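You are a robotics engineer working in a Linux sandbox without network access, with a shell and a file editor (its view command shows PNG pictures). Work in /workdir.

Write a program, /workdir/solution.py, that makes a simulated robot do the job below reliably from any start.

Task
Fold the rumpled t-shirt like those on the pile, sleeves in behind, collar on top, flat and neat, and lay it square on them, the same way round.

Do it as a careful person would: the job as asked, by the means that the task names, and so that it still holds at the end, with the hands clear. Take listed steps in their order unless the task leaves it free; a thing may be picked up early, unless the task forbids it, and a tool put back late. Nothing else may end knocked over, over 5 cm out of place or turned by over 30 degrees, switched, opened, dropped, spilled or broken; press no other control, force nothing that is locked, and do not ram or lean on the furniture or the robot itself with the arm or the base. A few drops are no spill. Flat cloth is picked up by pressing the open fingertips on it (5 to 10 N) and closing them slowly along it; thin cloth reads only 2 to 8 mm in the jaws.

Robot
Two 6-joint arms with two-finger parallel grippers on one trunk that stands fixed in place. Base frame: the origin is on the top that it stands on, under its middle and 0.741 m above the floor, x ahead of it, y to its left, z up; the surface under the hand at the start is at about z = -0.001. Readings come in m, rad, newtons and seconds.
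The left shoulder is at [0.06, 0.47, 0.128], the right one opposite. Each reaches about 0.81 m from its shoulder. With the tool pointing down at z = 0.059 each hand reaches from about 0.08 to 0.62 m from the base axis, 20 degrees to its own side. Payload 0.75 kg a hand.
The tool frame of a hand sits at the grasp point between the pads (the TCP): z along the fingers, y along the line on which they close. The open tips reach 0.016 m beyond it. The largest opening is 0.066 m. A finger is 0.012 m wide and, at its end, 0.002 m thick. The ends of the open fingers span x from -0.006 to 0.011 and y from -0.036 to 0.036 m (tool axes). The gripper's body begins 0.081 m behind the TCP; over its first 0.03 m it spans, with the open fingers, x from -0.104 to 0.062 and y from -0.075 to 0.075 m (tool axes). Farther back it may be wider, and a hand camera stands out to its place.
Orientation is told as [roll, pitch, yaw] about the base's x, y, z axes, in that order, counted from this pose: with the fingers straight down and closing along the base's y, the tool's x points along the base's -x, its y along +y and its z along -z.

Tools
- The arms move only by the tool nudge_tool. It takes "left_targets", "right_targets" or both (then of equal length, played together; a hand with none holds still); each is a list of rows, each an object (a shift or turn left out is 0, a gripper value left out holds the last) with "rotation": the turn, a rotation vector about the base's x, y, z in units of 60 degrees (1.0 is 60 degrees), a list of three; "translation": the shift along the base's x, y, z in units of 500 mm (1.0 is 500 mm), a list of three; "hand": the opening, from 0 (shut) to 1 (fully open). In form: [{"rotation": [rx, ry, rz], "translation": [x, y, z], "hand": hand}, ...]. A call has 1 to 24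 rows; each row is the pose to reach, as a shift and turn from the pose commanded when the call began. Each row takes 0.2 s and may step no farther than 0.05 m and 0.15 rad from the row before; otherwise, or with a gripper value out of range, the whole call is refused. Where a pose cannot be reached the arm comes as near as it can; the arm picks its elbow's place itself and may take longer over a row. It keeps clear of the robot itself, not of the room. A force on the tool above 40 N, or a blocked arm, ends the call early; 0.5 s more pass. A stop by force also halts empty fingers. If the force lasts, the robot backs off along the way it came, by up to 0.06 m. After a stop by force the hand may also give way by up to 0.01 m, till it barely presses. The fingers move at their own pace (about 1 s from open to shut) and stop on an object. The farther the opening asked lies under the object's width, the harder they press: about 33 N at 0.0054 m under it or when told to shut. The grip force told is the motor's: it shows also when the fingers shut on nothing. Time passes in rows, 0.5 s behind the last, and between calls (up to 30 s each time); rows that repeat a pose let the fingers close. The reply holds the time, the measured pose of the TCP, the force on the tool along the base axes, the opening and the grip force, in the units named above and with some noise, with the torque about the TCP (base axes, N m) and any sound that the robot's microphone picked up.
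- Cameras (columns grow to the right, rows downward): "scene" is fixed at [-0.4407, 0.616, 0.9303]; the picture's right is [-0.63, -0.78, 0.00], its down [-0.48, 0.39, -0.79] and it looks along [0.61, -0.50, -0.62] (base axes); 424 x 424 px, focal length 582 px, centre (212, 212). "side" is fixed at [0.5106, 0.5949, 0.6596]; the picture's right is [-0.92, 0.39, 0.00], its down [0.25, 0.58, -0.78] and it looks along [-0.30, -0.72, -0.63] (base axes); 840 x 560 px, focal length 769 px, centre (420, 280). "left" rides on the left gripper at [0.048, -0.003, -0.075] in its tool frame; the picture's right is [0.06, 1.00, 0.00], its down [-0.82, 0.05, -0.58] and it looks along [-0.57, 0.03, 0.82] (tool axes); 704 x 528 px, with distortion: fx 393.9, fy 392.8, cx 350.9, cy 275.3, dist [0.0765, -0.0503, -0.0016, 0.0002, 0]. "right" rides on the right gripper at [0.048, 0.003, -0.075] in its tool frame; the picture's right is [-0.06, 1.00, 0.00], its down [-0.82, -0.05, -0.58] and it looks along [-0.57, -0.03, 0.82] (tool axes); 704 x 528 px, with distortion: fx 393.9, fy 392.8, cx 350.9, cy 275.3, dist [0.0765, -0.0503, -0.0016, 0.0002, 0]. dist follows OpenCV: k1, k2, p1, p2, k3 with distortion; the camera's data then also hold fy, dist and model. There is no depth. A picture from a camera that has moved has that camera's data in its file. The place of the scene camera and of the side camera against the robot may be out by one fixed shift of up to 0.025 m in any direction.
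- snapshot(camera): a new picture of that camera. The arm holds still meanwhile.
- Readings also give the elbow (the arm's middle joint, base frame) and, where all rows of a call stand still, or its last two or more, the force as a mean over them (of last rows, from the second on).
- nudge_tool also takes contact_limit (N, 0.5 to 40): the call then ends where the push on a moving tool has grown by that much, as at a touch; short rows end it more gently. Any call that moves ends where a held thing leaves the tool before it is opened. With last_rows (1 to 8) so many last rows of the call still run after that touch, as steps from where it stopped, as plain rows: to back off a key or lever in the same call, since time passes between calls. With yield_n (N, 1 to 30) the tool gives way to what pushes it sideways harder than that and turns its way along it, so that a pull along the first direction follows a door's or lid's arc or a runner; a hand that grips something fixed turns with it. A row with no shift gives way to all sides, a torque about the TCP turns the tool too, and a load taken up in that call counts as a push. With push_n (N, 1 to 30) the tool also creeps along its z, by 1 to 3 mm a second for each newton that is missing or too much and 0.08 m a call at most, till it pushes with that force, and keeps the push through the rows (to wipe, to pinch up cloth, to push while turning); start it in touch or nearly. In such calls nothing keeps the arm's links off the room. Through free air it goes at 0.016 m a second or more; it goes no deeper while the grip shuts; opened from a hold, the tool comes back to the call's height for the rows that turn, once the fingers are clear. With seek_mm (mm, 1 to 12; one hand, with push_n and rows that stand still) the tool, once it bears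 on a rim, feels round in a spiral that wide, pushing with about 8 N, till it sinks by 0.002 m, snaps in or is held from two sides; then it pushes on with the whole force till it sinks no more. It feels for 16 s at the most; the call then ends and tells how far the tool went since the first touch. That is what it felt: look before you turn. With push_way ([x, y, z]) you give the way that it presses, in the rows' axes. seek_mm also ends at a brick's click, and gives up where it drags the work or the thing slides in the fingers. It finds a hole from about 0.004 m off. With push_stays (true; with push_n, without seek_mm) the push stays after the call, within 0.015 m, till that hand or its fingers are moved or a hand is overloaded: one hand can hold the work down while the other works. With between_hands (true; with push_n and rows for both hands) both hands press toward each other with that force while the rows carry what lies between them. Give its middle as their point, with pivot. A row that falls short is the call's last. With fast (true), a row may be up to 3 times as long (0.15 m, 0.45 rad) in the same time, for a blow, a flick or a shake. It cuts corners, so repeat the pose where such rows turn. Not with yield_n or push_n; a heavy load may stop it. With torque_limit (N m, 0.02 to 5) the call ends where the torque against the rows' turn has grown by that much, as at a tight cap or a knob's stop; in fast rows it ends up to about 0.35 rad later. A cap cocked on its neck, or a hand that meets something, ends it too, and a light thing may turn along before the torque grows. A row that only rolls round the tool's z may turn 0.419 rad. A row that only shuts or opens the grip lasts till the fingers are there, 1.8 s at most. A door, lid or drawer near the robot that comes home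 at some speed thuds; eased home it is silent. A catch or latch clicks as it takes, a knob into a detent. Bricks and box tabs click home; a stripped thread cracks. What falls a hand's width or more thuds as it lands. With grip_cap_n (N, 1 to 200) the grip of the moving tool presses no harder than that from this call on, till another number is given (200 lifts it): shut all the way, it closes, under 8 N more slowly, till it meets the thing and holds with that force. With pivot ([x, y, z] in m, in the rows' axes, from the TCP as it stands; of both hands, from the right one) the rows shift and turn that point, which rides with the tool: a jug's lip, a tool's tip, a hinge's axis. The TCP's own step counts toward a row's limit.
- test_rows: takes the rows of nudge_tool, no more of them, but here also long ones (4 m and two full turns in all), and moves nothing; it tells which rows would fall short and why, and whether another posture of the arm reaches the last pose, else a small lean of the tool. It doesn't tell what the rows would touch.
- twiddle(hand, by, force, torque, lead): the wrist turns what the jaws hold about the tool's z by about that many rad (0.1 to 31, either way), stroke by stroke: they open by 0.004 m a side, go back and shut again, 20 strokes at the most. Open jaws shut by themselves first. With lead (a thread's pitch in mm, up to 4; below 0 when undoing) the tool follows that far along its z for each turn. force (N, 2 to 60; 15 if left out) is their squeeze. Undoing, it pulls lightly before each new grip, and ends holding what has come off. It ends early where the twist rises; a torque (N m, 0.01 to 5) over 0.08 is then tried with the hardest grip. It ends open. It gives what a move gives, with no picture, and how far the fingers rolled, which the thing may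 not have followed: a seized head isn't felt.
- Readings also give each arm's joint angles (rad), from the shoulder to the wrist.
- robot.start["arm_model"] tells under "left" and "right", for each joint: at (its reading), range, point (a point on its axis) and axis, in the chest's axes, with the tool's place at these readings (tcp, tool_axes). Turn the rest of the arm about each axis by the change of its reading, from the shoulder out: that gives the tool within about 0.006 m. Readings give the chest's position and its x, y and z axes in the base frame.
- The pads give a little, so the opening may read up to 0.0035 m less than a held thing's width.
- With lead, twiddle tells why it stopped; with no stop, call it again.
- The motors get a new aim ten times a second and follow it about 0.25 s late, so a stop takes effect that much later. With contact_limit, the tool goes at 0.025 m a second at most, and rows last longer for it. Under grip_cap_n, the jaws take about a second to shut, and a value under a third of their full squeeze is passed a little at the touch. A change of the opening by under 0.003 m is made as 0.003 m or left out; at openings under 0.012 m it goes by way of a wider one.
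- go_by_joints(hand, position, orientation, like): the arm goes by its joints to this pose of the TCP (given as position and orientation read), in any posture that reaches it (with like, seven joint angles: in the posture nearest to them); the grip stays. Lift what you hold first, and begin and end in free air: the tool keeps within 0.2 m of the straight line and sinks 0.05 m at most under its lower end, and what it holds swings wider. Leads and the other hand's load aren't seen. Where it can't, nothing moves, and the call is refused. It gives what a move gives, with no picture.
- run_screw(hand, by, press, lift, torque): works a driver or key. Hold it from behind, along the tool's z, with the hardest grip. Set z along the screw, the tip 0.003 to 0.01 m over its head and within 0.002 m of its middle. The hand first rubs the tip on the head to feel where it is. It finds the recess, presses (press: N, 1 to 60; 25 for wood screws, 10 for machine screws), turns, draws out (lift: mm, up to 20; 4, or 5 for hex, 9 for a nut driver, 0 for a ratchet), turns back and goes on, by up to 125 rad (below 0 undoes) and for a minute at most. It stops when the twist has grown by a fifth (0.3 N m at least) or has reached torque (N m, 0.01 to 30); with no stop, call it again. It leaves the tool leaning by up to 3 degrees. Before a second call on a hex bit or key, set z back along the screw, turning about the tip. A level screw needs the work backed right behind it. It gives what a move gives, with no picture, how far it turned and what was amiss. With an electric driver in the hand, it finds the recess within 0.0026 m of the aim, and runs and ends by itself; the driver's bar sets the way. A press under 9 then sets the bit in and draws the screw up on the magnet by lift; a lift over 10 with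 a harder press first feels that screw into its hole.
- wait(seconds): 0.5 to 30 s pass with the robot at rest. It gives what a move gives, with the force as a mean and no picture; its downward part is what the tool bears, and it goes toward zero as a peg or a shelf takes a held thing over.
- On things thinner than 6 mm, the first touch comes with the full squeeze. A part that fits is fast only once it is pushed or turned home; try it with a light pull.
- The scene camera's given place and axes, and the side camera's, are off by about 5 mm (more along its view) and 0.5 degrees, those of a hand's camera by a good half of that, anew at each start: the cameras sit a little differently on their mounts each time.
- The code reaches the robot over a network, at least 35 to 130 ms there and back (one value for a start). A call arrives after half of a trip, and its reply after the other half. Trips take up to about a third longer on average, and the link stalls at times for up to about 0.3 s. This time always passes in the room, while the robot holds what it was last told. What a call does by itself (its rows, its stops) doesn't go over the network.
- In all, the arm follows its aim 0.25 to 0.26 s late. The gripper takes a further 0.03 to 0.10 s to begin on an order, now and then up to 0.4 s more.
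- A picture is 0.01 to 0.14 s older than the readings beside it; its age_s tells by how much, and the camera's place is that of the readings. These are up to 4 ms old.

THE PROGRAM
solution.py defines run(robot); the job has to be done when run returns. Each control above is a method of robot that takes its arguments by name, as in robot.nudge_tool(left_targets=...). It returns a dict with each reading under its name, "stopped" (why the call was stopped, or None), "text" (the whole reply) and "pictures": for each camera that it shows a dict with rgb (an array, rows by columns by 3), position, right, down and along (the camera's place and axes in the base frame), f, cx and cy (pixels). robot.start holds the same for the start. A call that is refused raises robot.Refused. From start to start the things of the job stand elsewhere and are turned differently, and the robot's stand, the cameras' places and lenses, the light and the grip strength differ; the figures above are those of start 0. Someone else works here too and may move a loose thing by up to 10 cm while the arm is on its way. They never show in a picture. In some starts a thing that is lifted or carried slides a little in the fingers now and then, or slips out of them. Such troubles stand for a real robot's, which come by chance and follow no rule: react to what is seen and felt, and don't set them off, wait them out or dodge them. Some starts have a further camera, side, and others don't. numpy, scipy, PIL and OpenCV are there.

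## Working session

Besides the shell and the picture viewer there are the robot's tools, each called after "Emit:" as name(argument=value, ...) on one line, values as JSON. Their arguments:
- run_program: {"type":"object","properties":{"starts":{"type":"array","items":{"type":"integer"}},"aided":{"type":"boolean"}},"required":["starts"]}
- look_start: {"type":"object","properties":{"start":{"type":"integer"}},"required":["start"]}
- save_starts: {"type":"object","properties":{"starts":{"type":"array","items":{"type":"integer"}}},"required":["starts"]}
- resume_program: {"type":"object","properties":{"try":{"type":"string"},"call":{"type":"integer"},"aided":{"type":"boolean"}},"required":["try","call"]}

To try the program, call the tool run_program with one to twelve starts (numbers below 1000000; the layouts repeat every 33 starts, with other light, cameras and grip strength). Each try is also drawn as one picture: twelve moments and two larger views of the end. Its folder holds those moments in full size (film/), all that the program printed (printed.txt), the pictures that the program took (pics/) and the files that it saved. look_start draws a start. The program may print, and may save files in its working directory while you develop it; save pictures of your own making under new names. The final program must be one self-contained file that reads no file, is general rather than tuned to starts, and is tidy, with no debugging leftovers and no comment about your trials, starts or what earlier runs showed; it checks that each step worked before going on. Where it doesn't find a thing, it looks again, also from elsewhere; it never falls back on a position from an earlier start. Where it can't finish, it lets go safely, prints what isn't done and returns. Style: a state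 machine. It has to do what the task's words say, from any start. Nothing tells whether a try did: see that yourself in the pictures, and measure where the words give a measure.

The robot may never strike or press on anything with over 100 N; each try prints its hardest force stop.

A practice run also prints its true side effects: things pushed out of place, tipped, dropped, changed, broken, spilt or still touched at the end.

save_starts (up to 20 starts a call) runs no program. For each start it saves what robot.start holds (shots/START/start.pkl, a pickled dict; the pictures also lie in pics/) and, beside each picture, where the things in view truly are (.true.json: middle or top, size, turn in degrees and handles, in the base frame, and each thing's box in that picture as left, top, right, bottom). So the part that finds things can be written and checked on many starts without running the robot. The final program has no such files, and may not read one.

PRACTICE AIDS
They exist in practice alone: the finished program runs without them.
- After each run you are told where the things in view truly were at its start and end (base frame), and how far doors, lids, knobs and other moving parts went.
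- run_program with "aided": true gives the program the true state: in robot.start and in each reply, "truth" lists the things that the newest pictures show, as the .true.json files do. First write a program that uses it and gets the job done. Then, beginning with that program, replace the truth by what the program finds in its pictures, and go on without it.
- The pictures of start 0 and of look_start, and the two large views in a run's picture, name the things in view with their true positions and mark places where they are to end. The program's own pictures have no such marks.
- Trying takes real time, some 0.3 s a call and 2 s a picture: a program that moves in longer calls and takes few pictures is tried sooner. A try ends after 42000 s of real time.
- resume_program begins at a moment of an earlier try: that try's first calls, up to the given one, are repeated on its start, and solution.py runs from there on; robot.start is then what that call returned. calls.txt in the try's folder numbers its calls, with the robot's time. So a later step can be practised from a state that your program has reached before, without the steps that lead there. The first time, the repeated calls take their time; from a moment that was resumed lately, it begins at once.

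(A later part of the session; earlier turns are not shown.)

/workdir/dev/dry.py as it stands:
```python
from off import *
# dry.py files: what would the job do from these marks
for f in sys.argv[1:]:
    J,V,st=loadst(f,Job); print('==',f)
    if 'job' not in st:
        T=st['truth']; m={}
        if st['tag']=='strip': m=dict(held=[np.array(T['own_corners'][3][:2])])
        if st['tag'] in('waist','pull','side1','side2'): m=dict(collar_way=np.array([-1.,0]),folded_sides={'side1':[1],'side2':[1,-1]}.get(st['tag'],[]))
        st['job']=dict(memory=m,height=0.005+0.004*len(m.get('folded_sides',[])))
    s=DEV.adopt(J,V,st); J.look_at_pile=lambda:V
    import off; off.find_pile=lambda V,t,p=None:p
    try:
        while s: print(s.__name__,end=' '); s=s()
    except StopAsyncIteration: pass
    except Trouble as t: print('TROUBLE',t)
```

```bash
cd /workdir && cat src/i_job.py
```

```text
# ---------------------------------------------------------------- the job

MAX_MOVES = 75
MAX_TROUBLES_IN_A_ROW = 10
MOVES_FOR_A_NEW_TRY = 35
BOWS = (0.0, 0.07, 0.14)
# A fold comes to lie this much farther in than the line about which the hand swings.
CREASE_SLIP = 0.008
# A sleeve with a rolled cuff stays up to this much short, however it is pulled.
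MOST_SLACK = 0.05


class Memory:
    """What is known of the shirt from the last moves."""

    def __init__(self):
        self.ends = None          # two spots about which it lies
        self.held = []            # where its corners were let go, each with the sleeve that it is taken for (1: left)
        self.lowest = None        # where its lowest point came to lie, if it hung by an unknown spot
        self.spreads = 0          # moves with both hands since it was last hung up
        self.collar_way = None    # the direction of the collar, once it is doubled
        self.site = None          # where it is to be folded
        self.relays = 0           # how often it was lifted and laid again since it was doubled
        self.tugs = []            # the sleeves that were pulled since it was last laid
        self.folded_sides = []


class Job(Eyes):
    """The state machine. Each state returns the next one, or None at the end."""

    def __init__(self, robot):
        super().__init__(robot)
        self.memory = Memory()
        self.sites = self.sight = self.match = self.fold = None
        self.side = 1
        self.moves = self.hangs = 0
        self.troubles = []
        self.doubted = False
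        self.chance = np.random.default_rng(0)

    def work(self):
        state = self.find_things
        state = DEV.first_state(self) or state  #DEV
        while state is not None and self.moves < MAX_MOVES and len(self.troubles) < MAX_TROUBLES_IN_A_ROW:
            DEV.log('STATE', state.__name__)  #DEV
            try:
                state = state()
            except (Trouble, self.robot.Refused) as trouble:
                DEV.log('TROUBLE', trouble)  #DEV
                self.troubles.append(str(trouble))
                self.moves += 1
                state = self.recover
            if DEV.enough(self): break  #DEV
        if state is not None:
            self.give_up()

    def give_up(self):
        print("Not done: the t-shirt does not lie neatly folded on the pile.", *self.troubles[-1:])
        with suppress(Trouble, self.robot.Refused):
            self.withdraw()

    # -------- states that look

    def find_things(self):
        views = self.survey()
        if self.room.pile is None:
            raise Trouble("the pile is not to be seen")
        self.rate_sites()
        self.memory.ends = Sight(views, self.room).ends()
        return self.inspect

    def rate_sites(self):
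        self.sites = Sites(self.arms, self.room)
        # The hands never change sides, so the way that the pile's collar points settles who takes which side.
        self.side = 1 if self.room.pile.up[0] < 0 else -1

    def search(self):
        """Look over the whole table; a shirt that is not there may have fallen on the pile."""
        views = self.overview()
        try:
            self.memory.ends = Sight(views, self.room).ends()
        except Trouble:
            return self.check_pile
        return self.inspect

    def inspect(self):
        memory = self.memory
        ends, memory.ends = memory.ends, None
        if ends is None:
            return self.search
        self.sight = self.look(ends, 0.005 + 0.004 * len(memory.folded_sides))
        memory.ends = self.sight.ends()
        DEV.mark(self, 'inspect', self.sight.views, job=DEV.job(self))  #DEV
        return self.follow_pile if pile_is_gone(self.sight.views, self.room.pile) else self.judge

    def follow_pile(self):
        if self.measure_pile():
            self.rate_sites()
            self.sight = Sight(self.sight.views, self.room, self.sight.height)
        return self.judge

    def judge(self):
        if self.memory.collar_way is None:
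            return self.judge_open
        self.fold = Folded(self.sight, self.memory.collar_way)
        self.memory.collar_way = self.fold.frame.up
        return self.judge_sides if self.memory.folded_sides else self.judge_half

    def judge_open(self):
        memory, match = self.memory, Match(self.sight)
        self.match = match
        DEV.log('match', round(match.score * 1e4), round(match.lead * 1e4), round(match.seam_length, 2), round(match.spill, 3), match.face_up, [s is not None for s in match.sleeves + match.waist])  #DEV
        laid_by_sleeves = sum(match.frame.local(place)[1] > WAIST for place, _ in memory.held) == 2
        if match.seam_length > 0.08 and match.spill < 0.06 and (match.lead > 0.005 or laid_by_sleeves):
            match.face_up = match.face_up or match.shows_nape(self.sight)
            if match.face_up and match.spill < 0.03 and all(grip is not None for grip in match.waist):
                return self.halve
        elif match.sure and len(memory.held) != 1:
            # Where the print may be covered, the sleeves are taken for the same ones as before.
            match.face_up |= all(sleeve * match.frame.local(place)[0] > 0 for place, sleeve in memory.held)
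        elif memory.lowest is not None:
            return self.hang_by_lowest
        else:
            return self.spread if memory.held and memory.spreads < 3 else self.hang
        return self.straighten if all(match.sleeves) and memory.spreads < 4 else self.hang_by_sleeve

    def judge_half(self):
        fold, memory = self.fold, self.memory
        collar = [fold.length_at(s * 0.045) for s in (1, -1)]
        slack = max(fold.slack(s) for s in (1, -1))
        DEV.log('half', np.array([fold.width, *collar]), *[fold.frame.local(fold.sleeve(s).tip) for s in (1, -1)])  #DEV
        if abs(fold.width - 2 * ARMPIT[0]) > 0.03 or max(collar) > PACKET_LENGTH + 0.022:
            return self.start_over
        if min(collar) < PACKET_LENGTH - 0.017:
            return self.relay
        if slack < (0.012, 0.014, 0.02, 0.03, MOST_SLACK)[len(memory.tugs)]:
            return self.fold_side
        return self.tug if len(memory.tugs) < 4 else self.relay

    def judge_sides(self):
        fold, sides = self.fold, self.memory.folded_sides
        edges = np.array([[fold.edge_at(s, v) for v in (0.03, 0.07, 0.11, 0.15, 0.18)] for s in (1, -1)])
        DEV.log('sides', np.array([fold.width, fold.length]), *edges)  #DEV
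        if len(sides) == 1:
            return self.fold_side if abs(fold.width - ARMPIT[0] - PACKET_WIDTH / 2) < 0.02 else self.start_over
        return self.stack if abs(edges.max(1).sum() - PACKET_WIDTH) < 0.03 else self.start_over

    def check_pile(self):
        self.memory, self.sight = Memory(), None
        views = self.look_at_pile()
        stack = Stack(views, self.room.pile)
        DEV.log('stack', np.round(stack.rise * 1e3), np.round(stack.print_area * 1e4), np.round((stack.print_middle - self.room.pile.print_middle) * 1e3), *np.round(stack.edges * 1e3), np.round(stack.edges.sum(0) * 1e3), stack.fault())  #DEV
        DEV.mark(self, 'end', views, job=DEV.job(self))  #DEV
        if stack.bare:
            raise Trouble("the shirt is not to be seen")
        if stack.fault() and self.moves + MOVES_FOR_A_NEW_TRY < MAX_MOVES:
            return self.unstack
        print(f"Not done well: the t-shirt lies on the pile, but {stack.fault()}." if stack.fault()
              else "The t-shirt lies folded on the pile.")
        return None

    # -------- states that move the shirt

    def start_over(self):
        self.memory = Memory()
        return self.hang

    def unstack(self):
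        """Lift the shirt off the pile by its neck, or, after a miss, by any other spot."""
        pile = self.room.pile
        spot = self.chance.uniform(-0.07, 0.07, 2) if self.misses else (0, 0.08)
        return self.hang_by([Corner(Frame(pile.centre, pile.up)(*spot), -pile.up, 90)], None)

    def hang(self):
        """Lift the shirt by the corner that looks most like a sleeve's tip; a guess that failed once is not trusted."""
        sight, luck = self.sight, 0.004 * min(self.hangs, 3) + 0.02 * (self.misses // 2)
        if not sight.corners:
            return self.check_pile
        return self.hang_by(sorted(sight.corners, key=lambda corner: luck * self.chance.random() + min(
            sight.flap_bend(corner), 0.0003 * (corner.angle - 60))), None if self.hangs else 1)

    def hang_by_lowest(self):
        """Whatever the shirt hung by, its lowest point was a true corner."""
        return self.hang_by(sorted(self.sight.corners, key=lambda corner: norm(corner.tip - self.memory.lowest)), 1)

    def hang_by_sleeve(self):
        """The shirt is made out, but it lies on its face, or out of reach, or only one sleeve shows."""
        for corner, sleeve in zip(self.match.named_sleeves(), (1, -1)):
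            if corner and self.misses < 3:
                return self.hang_by([corner] + self.sight.corners, sleeve)
        return self.hang

    def hang_by(self, corners, sleeve):
        for corner in corners[:4]:
            centre = (self.sight or self.room.pile).centre
            site = self.perform(({arm: hanging(corner, centre, site, bow)}, site, cost + 3 * bow)
                                for bow in BOWS[:2] for arm in self.arms
                                for site, cost in self.sites.for_strip(arm.side, -self.side * (sleeve or 1)))
            if site:
                self.hangs += 1
                self.note_strip(site, sleeve)
                return self.inspect
        raise Trouble("no corner of the shirt is in reach")

    def note_strip(self, site, sleeve):
        self.memory = Memory()
        self.memory.ends = [site(0, 0.12), site(0, 0.37)]
        if sleeve:
            self.memory.held = [(site.origin, sleeve)]
        else:
            self.memory.lowest = site(0, 1.3 * DIAGONAL)

    def spread(self):
        """Stretch the shirt between a corner that was held and a far one."""
        memory, sight = self.memory, self.sight
        leads = [(sight.corner_near(place, 0.06), sleeve) for place, sleeve in memory.held]
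        pairs = [(lead, sleeve, other) for lead, sleeve in leads if lead for other in sight.corners
                 if norm(other.tip - lead.tip) > 0.3 and all(norm(other.tip - place) > 0.05 for place, _ in memory.held)]

        def promise(pair):
            lead, sleeve, other = pair
            line = other.tip - lead.tip
            beside_collar = len(leads) == 1 and sleeve * line @ across(sight.centre - lead.tip) > 0
            return min(norm(line), 0.45) - 0.001 * other.angle + 0.02 * beside_collar

        for lead, sleeve, other in sorted(pairs, key=promise, reverse=True)[:3]:
            if norm(lead.grip - other.grip) > 0.34 and self.spread_by([lead, other][::sleeve], 0.4):
                return self.inspect
        return self.hang

    def spread_by(self, sleeves, least_width):
        """Lay the shirt by the corners taken for its left and its right sleeve, as seen from the front."""
        corners, memory = sleeves[::-self.side], self.memory
        if Sites.crossing(corners[0].grip, corners[1].grip) > 3:
            return None
        width = np.clip(norm(sleeves[0].grip - sleeves[1].grip) + 0.015, least_width, 0.48)
        site = self.perform((dict(zip(self.arms, spreading(corners, width, self.sight.centre, site, self.side, bow))),
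                             site, cost + 3 * bow) for bow in BOWS for site, cost in self.sites.for_spread(self.side))
        if site:
            memory.held = [(site(-s * (width / 2 + 0.01), 0), s) for s in (1, -1)]
            memory.ends = [site(s * 0.12, 0.12) for s in (1, -1)]
            memory.spreads += 1
        return site

    def straighten(self):
        """Both sleeves show, but the shirt does not lie straight: lay it again by them."""
        return self.inspect if self.spread_by(self.match.named_sleeves(), SPAN) else self.hang_by_sleeve

    def halve(self):
        return self.double(np.array(self.match.waist[::-self.side]), 0.0) or self.hang_by_sleeve

    def relay(self):
        """Let the doubled shirt hang once more, so that its collar and sleeves fall out."""
        self.memory.relays += 1
        if self.memory.relays > 2:
            return self.start_over
        grips = np.array([self.fold.frame(s * self.side * (self.fold.width / 2 - 0.014), 0.01) for s in (1, -1)])
        return self.double(grips, -0.2) or self.start_over

    def double(self, grips, tilt):
        """Lay the shirt doubled; if it can be done, a little aside from its site, to leave room for the first tug."""
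        def options():
            for bow in BOWS:
                for site, cost in self.folding_sites(self.sites):
                    away = -np.sign(site.local(self.room.pile.centre)[0]) * across(site.up)
                    body = site(*spaced([(0.21, 0.11), (0.16, 0), (-0.16, 0), (-0.21, 0.11), (-0.16, 0.2), (0.16, 0.2)]).T)
                    aside = Frame(site.origin + self.sites.leeway(body, away, 0.035) * away, site.up)
                    yield dict(zip(self.arms, halving(grips, tilt, aside, self.side, bow))), site, cost + 3 * bow

        site = self.perform(options())
        if site is None:
            return None
        self.memory.site, self.memory.collar_way, self.memory.tugs = site, site.up, []
        self.memory.ends = [site(s * 0.12, 0.11) for s in (1, -1)]
        return self.inspect

    @lru_cache(None)
    def folding_sites(self, sites):
        """The sites for folding, rated also by how well the packet can be taken from there to the pile."""
        rated = []
        for site, cost in sites.for_folding(self.side):
            holds = stacking(Frame(site(0, -0.015), site.up), (PACKET_WIDTH, PACKET_LENGTH), self.room.pile, self.side, 0.03)
            rated.append((site, cost + 0.25 * min(effort(self.plan(dict(zip(self.arms, holds)))), 20)))
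        return sorted(rated, key=lambda entry: entry[1])

    def tug(self):
        """Pull the sleeves in turn, beginning with the one that shows well and has room."""
        fold, memory = self.fold, self.memory
        shifts = {}
        for side in (1, -1):
            tip = fold.sleeve(side).tip
            u, v = fold.frame.local(tip)
            direction = unit(fold.frame(u, (v + FLAT_SLEEVE[1]) / 2) - fold.frame(0, 0.105))
            to_site = FLAT_SLEEVE[0] - side * memory.site.local(tip)[0]
            wanted = np.clip(fold.slack(side) + 2 * fold.slack(-side) + 0.015, to_site, to_site + 0.04)
            shifts[side] = self.sites.pull(self.sight.outline, tip, direction, np.clip(wanted, 0.02, 0.095))
        first = -memory.tugs[-1] if memory.tugs else max(shifts, key=lambda s: norm(shifts[s]) - 0.7 * fold.slack(s))
        for side in (first, -first):
            if norm(shifts[side]) > 0.012 and self.perform(
                    ({arm: tugging(fold.sleeve(side), shifts[side])}, True, 0) for arm in self.arms):
                memory.tugs.append(side)
                memory.ends = [end + 0.7 * shifts[side] for end in memory.ends]
                return self.inspect
        return self.fold_side if max(fold.slack(1), fold.slack(-1)) < MOST_SLACK else self.relay

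    def fold_side(self):
        fold, done = self.fold, self.memory.folded_sides
        sides, crease = (1, -1), PACKET_WIDTH / 2
        if done:
            sides, crease = [-done[0]], PACKET_WIDTH - np.mean([fold.edge_at(done[0], v) for v in (0.05, 0.1, 0.15)])
        side = self.perform(({arm: side_folding(fold, side, crease + CREASE_SLIP, len(done) + 1)}, side, 0)
                            for side in sides for arm in self.arms)
        if side is None:
            return self.start_over
        done.append(side)
        self.memory.ends = [fold.frame(*spot) for spot in (((side * 0.05, 0.11), (-side * 0.13, 0.11)),
                                                          ((-side * 0.03, 0.04), (-side * 0.03, 0.18)))[len(done) - 1]]
        return self.inspect

    def stack(self):
        if not self.measure_pile():
            raise Trouble("the pile is not to be seen")
        pile, size = self.room.pile, (self.fold.width, self.fold.length)
        options = ((dict(zip(self.arms, stacking(self.fold.frame, size, pile, self.side, bow, spare))), True, 3 * bow + 1000 * spare)
                   for spare in (0, 0.006, 0.012, 0.02) for bow in BOWS)
        return self.check_pile if self.perform(options, opening=0.03) else self.start_over

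    def recover(self):
        """Free the hands and look anew; after several troubles in a row, trust nothing that was known of the shirt."""
        self.withdraw()
        if len(self.troubles) > 3:
            self.memory = Memory()
        return self.inspect if self.sites else self.find_things

    # -------- one move

    def perform(self, options, opening=0.02):
        """Do the easiest of some (holds, result, cost). Returns its result, or None if none is in reach."""
        plan, result, least = None, None, np.inf
        for holds, outcome, cost in options:
            candidate = self.plan(holds) if cost + 0.3 < least else None
            if cost + effort(candidate) < least:
                plan, result, least = candidate, outcome, cost + effort(candidate)
        DEV.plan(plan, least)  #DEV
        if plan is None:
            return None
        arms = [reach.arm for reach in plan]
        self.hover(plan)
        self.doubted = self.sight and not self.doubted and not all(self.still_lies(self.sight, reach) for reach in plan)
        if self.doubted:
            raise Trouble("the shirt has been moved")
        if not self.pinch(plan):
            raise Trouble("a pinch caught no cloth")
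        if not self.carry(plan):
            self.memory = Memory()
            self.set_down(arms)
            raise Trouble("the cloth slipped, or an arm was stopped")
        self.let_go(arms, opening)
        self.rest(self.arms)
        self.moves += 1
        self.troubles = []
        return result

    def set_down(self, arms):
        """Lay the shirt on the table with a hand that still has it."""
        holding = [arm for arm in arms if self.holding([arm]) and arm.pose[0][2] > 0.06]
        if not holding:
            return
        arm = holding[0]
        self.let_go([self.other(arm)])
        self.rest([self.other(arm)])
        for site, _ in self.sites.for_strip(arm.side, -self.side):
            backwards = spaced([(*site(0, v), z) for v, z, _ in stroke(DIAGONAL - 0.01, 0.04, 0)[:SETTLING_ROWS - 2:-1]])
            plan = self.plan({arm: twisted(heading(site.up), backwards)})
            if plan:
                self.travel({arm: plan[0].joints[-1]}, hand=0.0)
                self.play({arm: [(q, 0.0) for q in plan[0].joints[:0:-1]]})
                self.note_strip(site, None)
                return


@DEV.guard  #DEV
def run(robot):
    Job(robot).work()
```

```bash
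cd /workdir/dev && cat ../src/dev.py && cat ../src/h_tracks.py && time python dry.py ../runs/080_start68/st08.pkl
```

```text
import os
os.environ['OPENBLAS_NUM_THREADS'] = '1'
import pickle, time, numpy as np
np.set_printoptions(precision=3, suppress=True, linewidth=200)
class DEV:
    t0 = time.time(); n = 0; truth = None; k = 0; quiet = False
    @staticmethod
    def log(*a):
        if DEV.quiet: return
        if os.environ.get('OFFLINE'): return print(*a)
        with open('log.txt', 'a') as f: print(f'[{time.time()-DEV.t0:.0f} c{DEV.n}]', *a, file=f)
    @staticmethod
    def call(rig, batch, options):
        r = rig.reply
        extra = [l for l in r['text'].split('\n') if not l.startswith(('left_', 'right_', 'chest', 'time_s'))]
        with open('moves.txt', 'a') as f:
            print(f'[{time.time()-DEV.t0:.0f} c{DEV.n}] t', r['time_s'], len(next(iter(batch.values()))), options, *[f"| {a.name[0]} {a.commanded[0]} err {np.round(1e3*(np.array(r[a.name+'_position'])-a.commanded[0]))} F {r[a.name+'_wrist_force']} op {a.hand:.2f} {r[a.name+'_opening']} {r[a.name+'_finger_force']}" for a in batch], *extra, file=f)
    @staticmethod
    def save(name, obj):
        if os.environ.get('OFFLINE'): return
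        with open(name + '.pkl', 'wb') as f: pickle.dump(obj, f)
    @staticmethod
    def views(views):
        import cv2
        return [({k: (cv2.imencode('.png', v)[1] if k == 'rgb' else v) for k, v in w.picture.items()}, w.arm.name, w.joints, w.arm.offsets, w.arm.mount) for w in views]
    @staticmethod
    def shots(rig, arms):
        for a in arms: rig.robot.snapshot(camera=a if isinstance(a, str) else a.name)
    @staticmethod
    def hover(now, before, changed):
        import cv2
        t = (now.seen * (2.0 * now.red - 1))[10:-10, 10:-10].astype('f4'); s = cv2.matchTemplate((2.0 * before - 1).astype('f4'), t, cv2.TM_CCORR)
        s -= 6 * np.hypot(*(np.indices(s.shape) - 10)); DEV.log('hover shift mm', 2 * (np.array(np.unravel_index(s.argmax(), s.shape)) - 10), 'changed cm2', changed.sum() * 0.04)
    @staticmethod
    def mark(rig, tag, views=None, **more):
        DEV.k += 1
        st = dict(n=DEV.n, tag=tag, room=rig.room.__dict__ | {'pile': rig.room.pile and rig.room.pile.__dict__}, arms=[a.__dict__ for a in rig.arms], reply={k: v for k, v in rig.reply.items() if k != 'pictures'}, truth=DEV.truth, views=views and DEV.views(views), **more)
        DEV.save(f'st{DEV.k:02d}', st); DEV.log('MARK', DEV.k, tag, 't', rig.reply['time_s'])
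    @staticmethod
    def restore(rig, st):
        rig.room.__dict__.update(st['room']); p = Packet.__new__(Packet); p.__dict__.update(st['room']['pile']); rig.room.pile = p
        for a, d in zip(rig.arms, st['arms']): a.__dict__.update(d)
        rig.reply = st['reply']; DEV.truth = st['truth']; DEV.n = st['n']
        import cv2
        return [View(dict(p, rgb=cv2.imdecode(p['rgb'], 1)), rig.arms[n == 'right'], q) for p, n, q, _, _ in st['views'] or []]
    @staticmethod
    def resume(rig):
        import glob
        if not rig.robot.start['time_s']: return None, None
        for f in sorted(glob.glob('/workdir/runs/*_start' + os.getcwd().split('_start')[-1].split('_')[0] + '/st*.pkl'))[::-1]:
            st = pickle.load(open(f, 'rb'))
            if abs(st['reply']['time_s'] - rig.robot.start['time_s']) < 0.15:
                DEV.k = int(f[-6:-4]); V = DEV.restore(rig, st); DEV.log('resumed', f); return V, st
        raise RuntimeError('no state at %s' % rig.robot.start['time_s'])
    stop_at = None; max_moves = 16
    @staticmethod
    def job(j): return dict(memory=dict(j.memory.__dict__, site=j.memory.site and j.memory.site.__dict__), height=j.sight and j.sight.height, **{k: getattr(j, k) for k in ('moves', 'hangs')})
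    @staticmethod
    def adopt(j, V, st):
        d = dict(st['job']); j.memory.__dict__.update(d.pop('memory')); h = d.pop('height'); j.__dict__.update(d); j.rate_sites()
        if st['tag'] == 'end': return j.check_pile
        j.sight = Sight(V, j.room, h); m = j.memory
        if m.collar_way is not None: m.site = Frame(**m.site) if m.site else Folded(j.sight, m.collar_way).frame
        return j.judge
    @staticmethod
    def first_state(j):
        V, st = DEV.resume(j)
        return st and DEV.adopt(j, V, st)
    @staticmethod
    def enough(j): return j.moves > DEV.max_moves
    @staticmethod
    def plan(plan, cost):
        DEV.log('plan', round(cost, 2), plan and [(r.arm.name, round(float(r.cost), 2), r.hold.track[0, :2], r.hold.track[-1, :2], len(r.joints)) for r in plan])
        if os.environ.get('OFFLINE') and plan: DEV.last = plan; raise StopAsyncIteration
        if plan: DEV.save(f'plan{DEV.k:02d}', [(r.arm.name, r.hold.inward, r.hold.track, r.joints) for r in plan])
    class Spy:
        def __init__(s, robot):
            s._r = robot; s.start = robot.start; s.Refused = robot.Refused; s._see(robot.start)
        def _see(s, r):
            for t in r.get('truth') or []:
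                if t['name'] == 'red t-shirt': DEV.truth = t
        def __getattr__(s, k):
            def f(**kw):
                r = getattr(s._r, k)(**kw); DEV.n += 1; s._see(r); return r
            return f
    @staticmethod
    def guard(f):
        def g(robot):
            try: f(DEV.Spy(robot))
            except Exception:
                import traceback; DEV.log('CRASH', traceback.format_exc()); print('CRASH')
        return g
# ---------------------------------------------------------------- the moves

# Laying hanging cloth: the hands' share of their way, and their height as a share of the cloth's length.
LAYING = np.array([(0.0, 1.0), (0.25, 0.87), (0.55, 0.64), (0.8, 0.37), (0.94, 0.14), (1.0, 0.0)])
HEADROOM = 0.06
LOW = 0.022
SETTLING_ROWS = 4
FLARE = 0.17
# The sleeves are laid this much towards the waist, which narrows the shoulders; they widen again in the air.
TAPER = 0.016


def stroke(drop, drag, tilt):
    """Rows of distance from the site, height and tilt that lay cloth down taut."""
    share, height = LAYING.T
    rows = np.c_[(drop + drag) * (1 - share), LOW + (drop - LOW) * height, tilt * share]
    return np.vstack([[drop + drag + 0.03, drop + HEADROOM, 0]] * SETTLING_ROWS + [rows])


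def swing_of(line):
    """The angle of the line from the right hand to the left one, zero when the hands are side by side."""
    return wrap(heading(line) - np.pi / 2)


def both_tracks(states, step=0.04, longest=0.78):
    """The left and the right hand's track for states of their middle's x, y, height, swing, tilt and width.

    Where one hand cannot go so far, it stays nearer to its end, and the other one keeps the width."""
    rows = spaced(states, step)
    middle, (height, swing, tilt, width) = rows[:, :2], rows[:, 2:].T
    spots = {hand: middle + hand * width[:, None] / 2 * across(way(swing)) for hand in (1, -1)}
    for hand in spots:
        spots[hand][1:] = within_reach(spots[hand], height, spots[hand][-1], hand, longest)[1:]
        spots[-hand] = spots[hand] + width[:, None] * unit(spots[-hand] - spots[hand])
    turn = swing - swing[0] + wrap(swing_of(spots[1] - spots[-1]) - swing)
    return [np.c_[spots[hand], height, turn, tilt, 0 * tilt] for hand in spots]


def clear_of_post(xy, bow):
    """A spot near `xy` from where hanging cloth passes in front of the post."""
    return np.array([max(xy[0], 0.14) + bow, xy[1]])


def hanging(corner, centre, site, bow):
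    """Lift the shirt by one corner, and lay it as a strip."""
    turn = wrap(heading(site.up) - heading(corner.inward))
    rows = stroke(DIAGONAL - 0.01, 0.04, 0.5)
    track = [(*corner.grip, 0, 0, 0), (*(0.7 * corner.grip + 0.3 * centre), 0.15, 0, 0),
             (*clear_of_post(centre, bow), rows[0, 1] - 0.01, turn, 0)]
    track += [(*site(0, v), z, turn, tilt) for v, z, tilt in rows]
    return twisted(heading(corner.inward), spaced(track))


def lifting(grips, centre, site, side, width, rows, bow, tilt=0.0):
    """Tracks that lift the shirt by the left and the right hand's grip, and lay it by the rows of a stroke."""
    middle, line = grips.mean(0), grips[0] - grips[1]
    first, last = swing_of(line), swing_of(side * across(site.up))
    above = clear_of_post((middle + centre) / 2, bow)
    states = [(*middle, 0, first, tilt, norm(line)), (*(0.7 * middle + 0.3 * above), 0.13, first, 0, norm(line)),
              (*above, rows[0, 1], 0.7 * first + 0.3 * last, 0, width)]
    return both_tracks(states + [(*site(0, v), z, last, slant, width) for v, z, slant in rows])


def spreading(corners, width, centre, site, side, bow):
    """Stretch the shirt between two corners, and lay it."""
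    grips = np.array([corner.grip for corner in corners])
    rows = stroke(np.interp(width, [0.3, 0.42], [0.43, 0.325]), 0.02, 0.3)
    holds = []
    for corner, track, other in zip(corners, lifting(grips, centre, site, side, width, rows, bow), grips[::-1]):
        risen = np.minimum(np.maximum.accumulate(track[:, 2]) / 0.25, 1)
        track[:, 3] += risen * wrap(heading(other - corner.grip) - heading(corner.inward))
        holds.append(twisted(heading(corner.inward), track))
    return holds


def halving(grips, tilt, site, side, bow):
    """Lift the shirt by both ends of its waist, and lay it doubled, the collar's half below."""
    line = grips[0] - grips[1]
    rows = stroke(PACKET_LENGTH, 0.015, -0.8)
    tracks = lifting(grips, grips.mean(0), site, side, max(norm(line), 0.293), rows, bow, tilt)
    return [twisted(heading(side * across(line)), track, 0.4, opening=0.042, deeper=way(heading(s * line) + track[:, 3]))
            for track, s in zip(tracks, (-1, 1))]


def tugging(corner, shift):
    """Slide the shirt along the table by one sleeve, which draws both sleeves out straight."""
    turn = wrap(heading(-shift) - heading(corner.inward))
    track = [(*(corner.grip + share * shift), z, part * turn, part * 0.3)
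             for share, z, part in ((0, 0, 0), (0.15, 0.013, 0.3), (0.5, 0.013, 1), (1, 0.01, 1))]
    return twisted(heading(corner.inward), spaced(track, 0.015), 0.6)


def side_folding(fold, side, crease, layers):
    """Swing one side over by its sleeve, about the line that is `crease` from the middle."""
    u, v = fold.frame.local(fold.sleeve(side).grip)
    # About half of a sleeve's slack comes out on the way.
    slack = max(FLAT_SLEEVE[0] - ARMPIT[0] - 0.015 - (side * u - fold.width / 2), 0)
    radius, low = side * u - crease + slack / 4, 0.025 + 0.005 * layers
    slant = ((FLAT_SLEEVE[1] - v) / 2 - TAPER) / 2
    track = [(*fold.frame(u, v), 0, 0, 0)] + [
        (*fold.frame(u - side * share * radius, v + share * slant), max(height * radius, low), 0, tilt)
        for share, height, tilt in ((0.28, 0.45, -0.07), (0.7, 0.82, -0.2), (1.2, 0.85, -0.4), (1.7, 0.5, -0.58), (2, 0, -0.65))]
    track, inward = spaced(track, 0.03), -side * across(fold.frame.up)
    return twisted(heading(inward), track, 0.4, deeper=np.outer(np.linspace(1, -1, len(track)), inward))


def stacking(start, size, pile, side, bow, spare=0.0):
    """Lift the packet by the corners of its fold, and lay it on the pile with its other face up.

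    The hands keep `spare` farther from each other and from what stands behind the pile."""
    (width, length), inset = size, 0.005
    goal = Frame(pile.centre - (length / 2 - 0.023 - spare) * pile.up, pile.up)
    first, last = swing_of(side * across(start.up)), swing_of(-side * across(goal.up))
    apart, taut, top, low = width - 0.047 + spare, width - 0.035 + spare, length + 0.015, PILE_HEIGHT + 0.04
    lift = ((inset, 0, 0.3), (0.05, 0.09, 0.3), (0.12, 0.16, 0.15), (0.18, 0.2, 0), (0.18, 0.26, 0))
    share, height = LAYING.T
    lay = np.c_[inset + (length + 0.012 - spare) * (1 - share), low + (top - low) * height, -0.3 * share]
    lay = np.vstack([[0.16, 0.29, 0]] + [[lay[0, 0], top + 0.025, 0]] * (SETTLING_ROWS + 3) + [lay])
    states = [(*start(0, v), z, first, slant, apart) for v, z, slant in lift]
    states.append((*clear_of_post((start(0, 0.18) + goal(0, 0.16)) / 2, bow), 0.28, (first + last) / 2, 0, taut))
    states += [(*goal(0, v), z, last, slant, taut) for v, z, slant in lay]

    def hold(track, sign, slant, splay):
        # The packet hangs as wide as it lay if the fingers keep nearly their angle to its edges.
        risen = np.minimum(np.maximum.accumulate(track[:, 2]) / 0.2, 1)
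        more = np.c_[np.zeros((len(track), 3)), slant * risen, 0 * risen, splay + (1 - risen) * (FLARE - slant)]
        return Hold(heading(start.up) - sign * slant, track + sign * more, cost=0.5 * abs(slant - 0.8), opening=0.044,
                    deeper=-sign * across(way(heading(start.up) + track[:, 3])), stiffness=(0.3, 0.08))

    return [[hold(track, sign, slant, splay) for slant in (0.4, 0.8, 1.1) for splay in (0.55, 0.9, 1.25)]
            for track, sign in zip(both_tracks(states, 0.035, 0.8), (side, -side))]


== ../runs/080_start68/st08.pkl
judge judge_sides sides [0.156 0.228] [0.078 0.075 0.074 0.066 0.063] [0.08  0.081 0.08  0.078 0.075]
stack plan 23.64 [('right', 0.29, array([ 0.381, -0.043]), array([-0.155, -0.204]), 42), ('left', 3.35, array([0.384, 0.086]), array([-0.092, -0.078]), 42)]
real	0m8.493s
user	0m8.197s
sys	0m0.279s
```

```bash
cd /workdir && cat src/f_shirt.py
```

```text
# ---------------------------------------------------------------- the shirt

# Half the outline of the flat shirt: across from its middle line, and up from the hem.
HEM, ARMPIT, CUFF, SLEEVE, SHOULDER, NECK, COLLAR = HALF_OUTLINE = np.array(
    [(0.157, 0), (0.161, 0.252), (0.192, 0.25), (0.232, 0.32), (0.135, 0.384), (0.06, 0.416), (0.05, 0.428)])
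OUTLINE = np.vstack([HALF_OUTLINE, HALF_OUTLINE[::-1] * [-1, 1]])
# The print on its front: the lettering, then the number above it.
PRINT = np.array([(-0.05, 0.24), (-0.05, 0.21), (0.05, 0.21), (0.05, 0.24), (0.02, 0.245), (0.02, 0.33), (-0.02, 0.33), (-0.02, 0.245)])
LETTERS_FOOT = 0.219
WAIST = 0.194
FLAT_SLEEVE = (0.247, 0.126)
SPAN = 0.444
DIAGONAL = 0.5
PACKET_WIDTH, PACKET_LENGTH = 0.157, 0.23
TOLERANCE = 0.025
EDGE_ROUNDING = 0.002


class Corner:
    """A convex corner of an outline: its tip, the way into the cloth, and its angle in degrees."""

    def __init__(self, tip, inward, angle):
        self.tip, self.inward, self.angle = tip, inward, angle

    @property
    def grip(self):
        return self.tip + np.interp(self.angle, [60, 130], [0.013, 0.008]) * self.inward


class Sight:
    """The shirt's silhouette from above."""

    def __init__(self, views, room, height=0.005):
        self.views, self.height = views, height
        grid = Grid(*WORK_AREA, 0.006)
        for step in (0.002, None):
            self.grid, points = grid, grid.points()
            self.mosaic = mosaic = Mosaic(views, grid, room.table + height, room.pile)
            red = mosaic.red & (room.on_table(points) > -0.03) & (abs(points[..., 1]) < 0.66)
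            self.mask = ndimage.binary_fill_holes(self.largest(grow(grow(red, 0.007 / grid.step), -0.007 / grid.step)))
            grid = step and Grid(points[self.mask].min(0) - 0.07, points[self.mask].max(0) + 0.07, step)
        green, blue = (cv2.GaussianBlur(mosaic.colour[..., k], (0, 0), 1.0) for k in (1, 2))
        whitish = ~mosaic.red & (green > 0.55) & grow(grow(self.mask, 14), -15)
        self.printed = whitish & (blue > np.where(grow(self.mask, -2), 1.0, 1.025) * green)
        self.mask = ndimage.binary_fill_holes(grow(grow(self.mask | self.printed, 3), -3))
        low = self.mask & (mosaic.red_in_all | grow(self.printed, 8))
        low = ndimage.binary_fill_holes(grow(grow(low, 4), -4)) | grow(self.mask, -14)
        self.mask = self.largest(grow(grow(self.mask & low, -1), 1))
        self.unseen = points[grow(self.mask, 7) & ~mosaic.seen & (room.free(points) > 0.025)
                             & (room.pile.outside(points) > 0.045)]
        self.cloth = points[self.mask]
        self.area, self.centre = len(self.cloth) * self.grid.step ** 2, self.cloth.mean(0)
        self.print_area = self.printed.sum() * self.grid.step ** 2
        self.outline = outline_of(self.mask, self.grid)
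        self.pinchable = (room.on_table(points) > 0.012) & (room.pile.outside(points) > 0.025) & grow(mosaic.seen, -4)
        self.corners = [corner for corner in self.find_corners() if self.can_pinch(corner.tip)]

    def can_pinch(self, place):
        return self.grid.sample(self.pinchable.astype(np.float32), place[None])[0] > 0.5

    def largest(self, mask):
        found = blobs(mask)
        if not found or found[0].sum() * self.grid.step ** 2 < 0.002:
            raise Trouble("the shirt is not to be seen")
        return found[0]

    def ends(self):
        """The middles of the cloth's two halves along its length."""
        spread, axes = np.linalg.eigh(np.cov(self.cloth.T))
        return [self.centre + s * np.sqrt(spread[1]) * axes[:, 1] for s in (1, -1)]

    def find_corners(self):
        angles = 0
        for radius in (0.02, 0.04):
            window = disc(radius / self.grid.step).astype(np.float32)
            share = cv2.filter2D(self.mask.astype(np.float32), -1, window / window.sum())
            angles += 180 * self.grid.sample(share, self.outline)
        corners = []
        for k in np.argsort(angles):
            peak = angles[k] <= angles[norm(self.outline - self.outline[k]) < 0.022].min()
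            if peak and angles[k] < 160 and all(norm(c.tip - self.outline[k]) > 0.022 for c in corners):
                corners.append(self.corner_at(self.outline[k], angles[k]))
        return corners

    def corner_at(self, tip, angle=90):
        return Corner(tip, unit(self.cloth[norm(self.cloth - tip) < 0.035].mean(0) - tip), angle)

    def corner_near(self, place, radius):
        near = [c for c in self.corners if norm(c.tip - place) < radius]
        return min(near, key=lambda c: norm(c.tip - place) + 0.0003 * c.angle, default=None)

    def flap_bend(self, corner):
        """How crooked the edge from a corner to the next is, if they are as far apart as a sleeve is long."""
        line = np.roll(self.outline, -norm(self.outline - corner.tip).argmin(), 0) - corner.tip
        bends = [0.02]
        for other in self.corners:
            edge = other.tip - corner.tip
            end = norm(line - edge).argmin()
            if 0.07 < norm(edge) < 0.105 and end < len(line) / 2 and other.angle < 145:
                # The corners of a short flap read blunt, as the rest of the cloth lies close behind them.
                bends.append(abs(line[:end] @ across(unit(edge))).max()
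                             + 0.0003 * sum(max(120 - c.angle, 0) for c in (corner, other)))
        return min(bends)

    def farthest(self, direction, near, radius):
        """The outline's farthest point in a direction, within a circle; None if it has none there."""
        points = self.outline[norm(self.outline - near) < radius]
        return points[(points @ direction).argmax()] if len(points) else None


class Match:
    """The place of a flat shirt that best explains a silhouette with parts folded away."""

    STEP = 0.004

    def __init__(self, sight):
        grid = Grid(sight.centre - 0.5, sight.centre + 0.5, self.STEP)
        mask, printed = (sight.grid.sample(layer.astype(np.float32), grid.points()) for layer in (sight.mask, sight.printed))
        window = Grid((-0.36, -0.36), (0.36, 0.36), self.STEP)

        def attempt(angle):
            frame = Frame(-0.21 * way(angle), way(angle))
            inside, depth = window.polygon(frame(*OUTLINE.T)), 0
            for sign, region in ((1, inside), (-1, ~inside)):
                depth += sign * self.STEP * cv2.distanceTransform(region.astype(np.uint8), cv2.DIST_L2, 3)
            worth = np.interp(depth, [-0.03, -0.012, 0, 0.012, 0.04], [0, 0.5, 3.0, 3.0, 2.0]).astype(np.float32)
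            lettering = grow(window.polygon(frame(*PRINT.T)), 2).astype(np.float32)
            score = (cv2.matchTemplate(mask, worth, cv2.TM_CCORR) - 2 * mask.sum()
                     + 6 * (cv2.matchTemplate(printed, lettering, cv2.TM_CCORR) - 0.7 * printed.sum()))
            best = np.unravel_index(score.argmax(), score.shape)
            return score.max() * self.STEP ** 2, Frame(frame.origin + grid.place(best) - window.high, frame.up)

        tries = [attempt(angle) for angle in np.radians(np.arange(0, 360, 6))]
        rough = heading(max(tries, key=lambda t: t[0])[1].up)
        self.score, self.frame = max((attempt(rough + d) for d in np.radians(np.arange(-4, 5))), key=lambda t: t[0])
        self.lead = self.score - max(score for score, frame in tries if frame.up @ self.frame.up < 0.85)
        model = grid.polygon(self.frame(*OUTLINE.T))
        self.spill = mask[~grow(model, 3)].sum() / mask.sum()
        self.sure = self.score > 0.013 and self.lead > 0.002 and self.spill < 0.06
        self.face_up = printed[grow(grid.polygon(self.frame(*PRINT[:4].T)), 2)].sum() * self.STEP ** 2 > 2e-4
        self.align(sight.grid.points()[sight.printed])
        u, v = self.frame.local(sight.outline).T
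        seams = [(abs(s * u - ARMPIT[0]) < 0.014) & (v > 0) & (v < ARMPIT[1]) for s in (1, -1)]
        self.seam_length = 0.01 * min(len(np.unique(v[seam] // 0.01)) for seam in seams)
        self.sleeves = [self.sleeve(sight, s) for s in (1, -1)]
        self.waist = [self.waist_grip(sight, s) for s in (1, -1)]

    def align(self, printed):
        """Slide the frame along the shirt to suit the lettering, if all of that shows."""
        u, v = self.frame.local(printed).T
        letters = (abs(abs(u) - 0.042) < 0.018) & (abs(v - LETTERS_FOOT - 0.008) < 0.035)
        if letters.sum() > 80 and np.ptp(u[letters]) > 0.085:
            self.frame = Frame(self.frame(0, np.percentile(v[letters], 5) - LETTERS_FOOT), self.frame.up)

    def sleeve(self, sight, side):
        """A sleeve's tip if it lies open, else None."""
        place, outward = self.frame(*SLEEVE * (side, 1)), unit(self.frame(side, 0.3) - self.frame.origin)
        tip = sight.farthest(outward, place, 0.07)
        if tip is None or abs((tip - place) @ outward) > 0.045 or not sight.can_pinch(tip):
            return None
        return sight.corner_at(tip)

    def shows_nape(self, sight):
        """Whether the shoulders have fallen over the chest and show their back, which lacks the deep neckline."""
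        chest = self.frame(*np.moveaxis(Grid((-0.14, 0.15), (0.14, 0.34), 0.002).points(), -1, 0))
        shade = ndimage.gaussian_filter(sight.grid.sample(np.log(sight.mosaic.colour[..., 0] + 0.01), chest), 0.6)
        lines = np.clip((ndimage.grey_closing(shade, 7) - shade - 0.015) / 0.06, 0, 1)
        lines *= sight.grid.sample(grow(sight.mask, -5).astype(np.float32), chest)
        u, v = np.moveaxis(Grid((-0.1, -0.06), (0.1, 0.06), 0.002).points(), -1, 0)

        def strength(curve, spans):
            parts = [(abs(v - curve) < 0.001) & (u > low) & (u < high) for low, high in spans]
            return np.min([cv2.filter2D(lines, -1, part / part.sum(), borderType=cv2.BORDER_CONSTANT) for part in parts], 0).max()

        shoulders = max(strength(0.42 * abs(u) + slant * u, [(-0.1, -0.062), (0.062, 0.1)]) for slant in (-0.06, 0, 0.06))
        neckline = max(strength(-bend * u ** 2, [(-0.047, -0.022), (-0.022, 0.022), (0.022, 0.047)]) for bend in range(13, 22, 2))
        DEV.nape = shoulders, neckline; DEV.log('nape', np.array(DEV.nape))  #DEV
        return shoulders > 0.5 and neckline < 0.53

    def named_sleeves(self):
        """The left and the right sleeve, as seen from the shirt's front."""
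        return self.sleeves[::1 if self.face_up else -1]

    def waist_grip(self, sight, side):
        """Where to pinch the waist if the side's edge runs straight there, else None."""
        u, v = self.frame.local(sight.outline).T
        edge = (abs(v - WAIST + 0.005) < 0.03) & (abs(side * u - ARMPIT[0]) < 0.014)
        if edge.any() and np.ptp(v[edge]) > 0.05:
            return self.frame(np.median(u[edge]) - side * 0.012, WAIST)
        return None


class Folded:
    """The shirt doubled over its waist: the frame stands on the middle of that fold and points to the collar."""

    def __init__(self, sight, roughly_up):
        self.sight, line = sight, sight.outline

        def edge(up):
            return line[line @ up < np.percentile(line @ up, 3) + 0.005]

        up = max(way(heading(roughly_up) + np.radians(np.arange(-40, 41))), key=lambda up: np.ptp(edge(up) @ across(up)))
        frame = Frame(edge(up).mean(0), up)
        for _ in range(2):
            u, v = frame.local(line).T
            beside = u[(v > 0.012) & (v < 0.034)]
            if len(beside) < 8:
                raise Trouble("the shirt has no straight fold")
            ends = np.array([np.percentile(beside[s * (beside - beside.mean()) >= 0], 50 - 30 * s) for s in (1, -1)])
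            along = abs(u - ends.mean()) < max(0.45 * np.ptp(ends), 0.01)
            along &= v < np.percentile(v[along], 25) + 0.025
            slope, offset = np.polyfit(u[along] - ends.mean(), v[along], 1)
            frame = Frame(frame(ends.mean(), offset), unit(frame.up - slope * across(frame.up)))
        self.frame, self.width = frame, np.ptp(ends)
        self.u, self.v = frame.local(line).T
        self.length = np.percentile(self.v, 98)

    def length_at(self, u):
        near = abs(self.u - u) < 0.008
        return self.v[near].max() if near.any() else 0.0

    def edge_at(self, side, v):
        near = abs(self.v - v) < 0.008
        return (side * self.u[near]).max() if near.any() else 0.0

    def sleeve(self, side):
        """The outermost corner on one side, about where the sleeve's tip belongs."""
        astray = np.maximum(abs(self.v - FLAT_SLEEVE[1]) - 0.015, 0)
        return self.sight.corner_at(self.sight.outline[np.argmax(side * self.u - 0.4 * astray)])

    def slack(self, side):
        """How far a sleeve's tip is from lying straight out."""
        u, v = self.frame.local(self.sleeve(side).tip)
        return max(FLAT_SLEEVE[0] - side * u, 0.5 * abs(v - FLAT_SLEEVE[1]))



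class Stack:
    """The topmost shirt of the pile: how high it lies above the pile as that was, and its print and edges in the pile's axes."""

    def __init__(self, views, pile):
        self.pile, grid = pile, Grid(pile.centre - 0.2, pile.centre + 0.2, 0.002)
        places = pile.local(grid.points())

        def votes(height):
            mosaics = [Mosaic([view], grid, pile.top + height) for view in views]
            solid = [ndimage.binary_fill_holes(grow(grow(mosaic.red, 6), -6)) for mosaic in mosaics]
            return np.sum([(cloth, grow(mosaic.seen, -4) & ~cloth, grow(cloth, -3) & mosaic.seen & ~mosaic.red)
                           for cloth, mosaic in zip(solid, mosaics)], 0)

        def agreement(height):
            pale = votes(height)[2]
            return (pale ** 2).sum() / (pale.sum() + 50)

        self.rise = max(np.arange(-0.008, 0.06, 0.004), key=agreement)
        cloth, _, pale = votes(self.rise)
        printed = pale / np.maximum(cloth, 1) * (pile.outside(grid.points()) < 0.01) + 1e-9
        self.print_area, self.print_middle = printed.sum() * grid.step ** 2, np.tensordot(printed, places) / printed.sum()
        cloth, bare, _ = votes(0.02)
        hull = np.vstack([places[blob] for blob in blobs(grow(grow((cloth > 1) & (bare == 0), -2), 2))[:1]] + [(0, 0)])
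        self.edges = np.array([-hull.min(0), hull.max(0)])
        self.bare = self.rise < 0.006 and self.print_area > 0.85 * pile.print_area

    def fault(self):
        """What is amiss, in words, or None."""
        pile = self.pile
        excess = self.edges - pile.size / 2 - EDGE_ROUNDING
        if not 0.01 < self.rise < 0.05 or self.print_area < 0.6 * pile.print_area:
            return "its front does not lie flat on top"
        if abs(excess.sum(0)).max() > TOLERANCE:
            return "it has not the size of the others"
        if abs(excess).max() > TOLERANCE or abs(self.print_middle - pile.print_middle).max() > TOLERANCE:
            return "it does not lie square on the others"
        return None
```

```bash
cd /workdir && sed -i 's/if self.misses else (0, 0.08)/if self.misses else (0, 0.06)/' src/i_job.py && sed -i 's/max_moves = 16/max_moves = 24/' src/dev.py && dev/mk.sh && cat dev/lg.sh dev/mk.sh && python -c "import ast;ast.parse(open('solution.py').read())"
```

```text
#!/bin/bash
# lg.sh run starts...
r=$1; shift
for s in "$@"; do echo "=== $s"; grep -v "STATE judge\|STATE inspect\|hover\|pinch \[\|STATE recover\|STATE find_things" /workdir/runs/${r}_start$s/log.txt | cut -c1-190 | sed 's/array//g; s/np.float64//g; s/True/T/g; s/False/F/g; s/, //g; s/STATE //' | grep -v "^\[.*\] \(cal\|pile\) " | awk '/ plan /{print $1,$2,$4; next} /MARK/{print "MARK"$4, $2; next} {print}' | tr '\n' ' ' | sed 's/\[[0-9]* c[0-9]*\] //g; s/MARK/\nM/g; s/ 0\./ ./g; s/\[0\./[./g'; echo; done
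#!/bin/sh
cd /workdir; cat src/dev.py src/[a-z]_*.py $(for f in "$@"; do echo dev/$f.py; done) > solution.py; python3 -m py_compile solution.py
```

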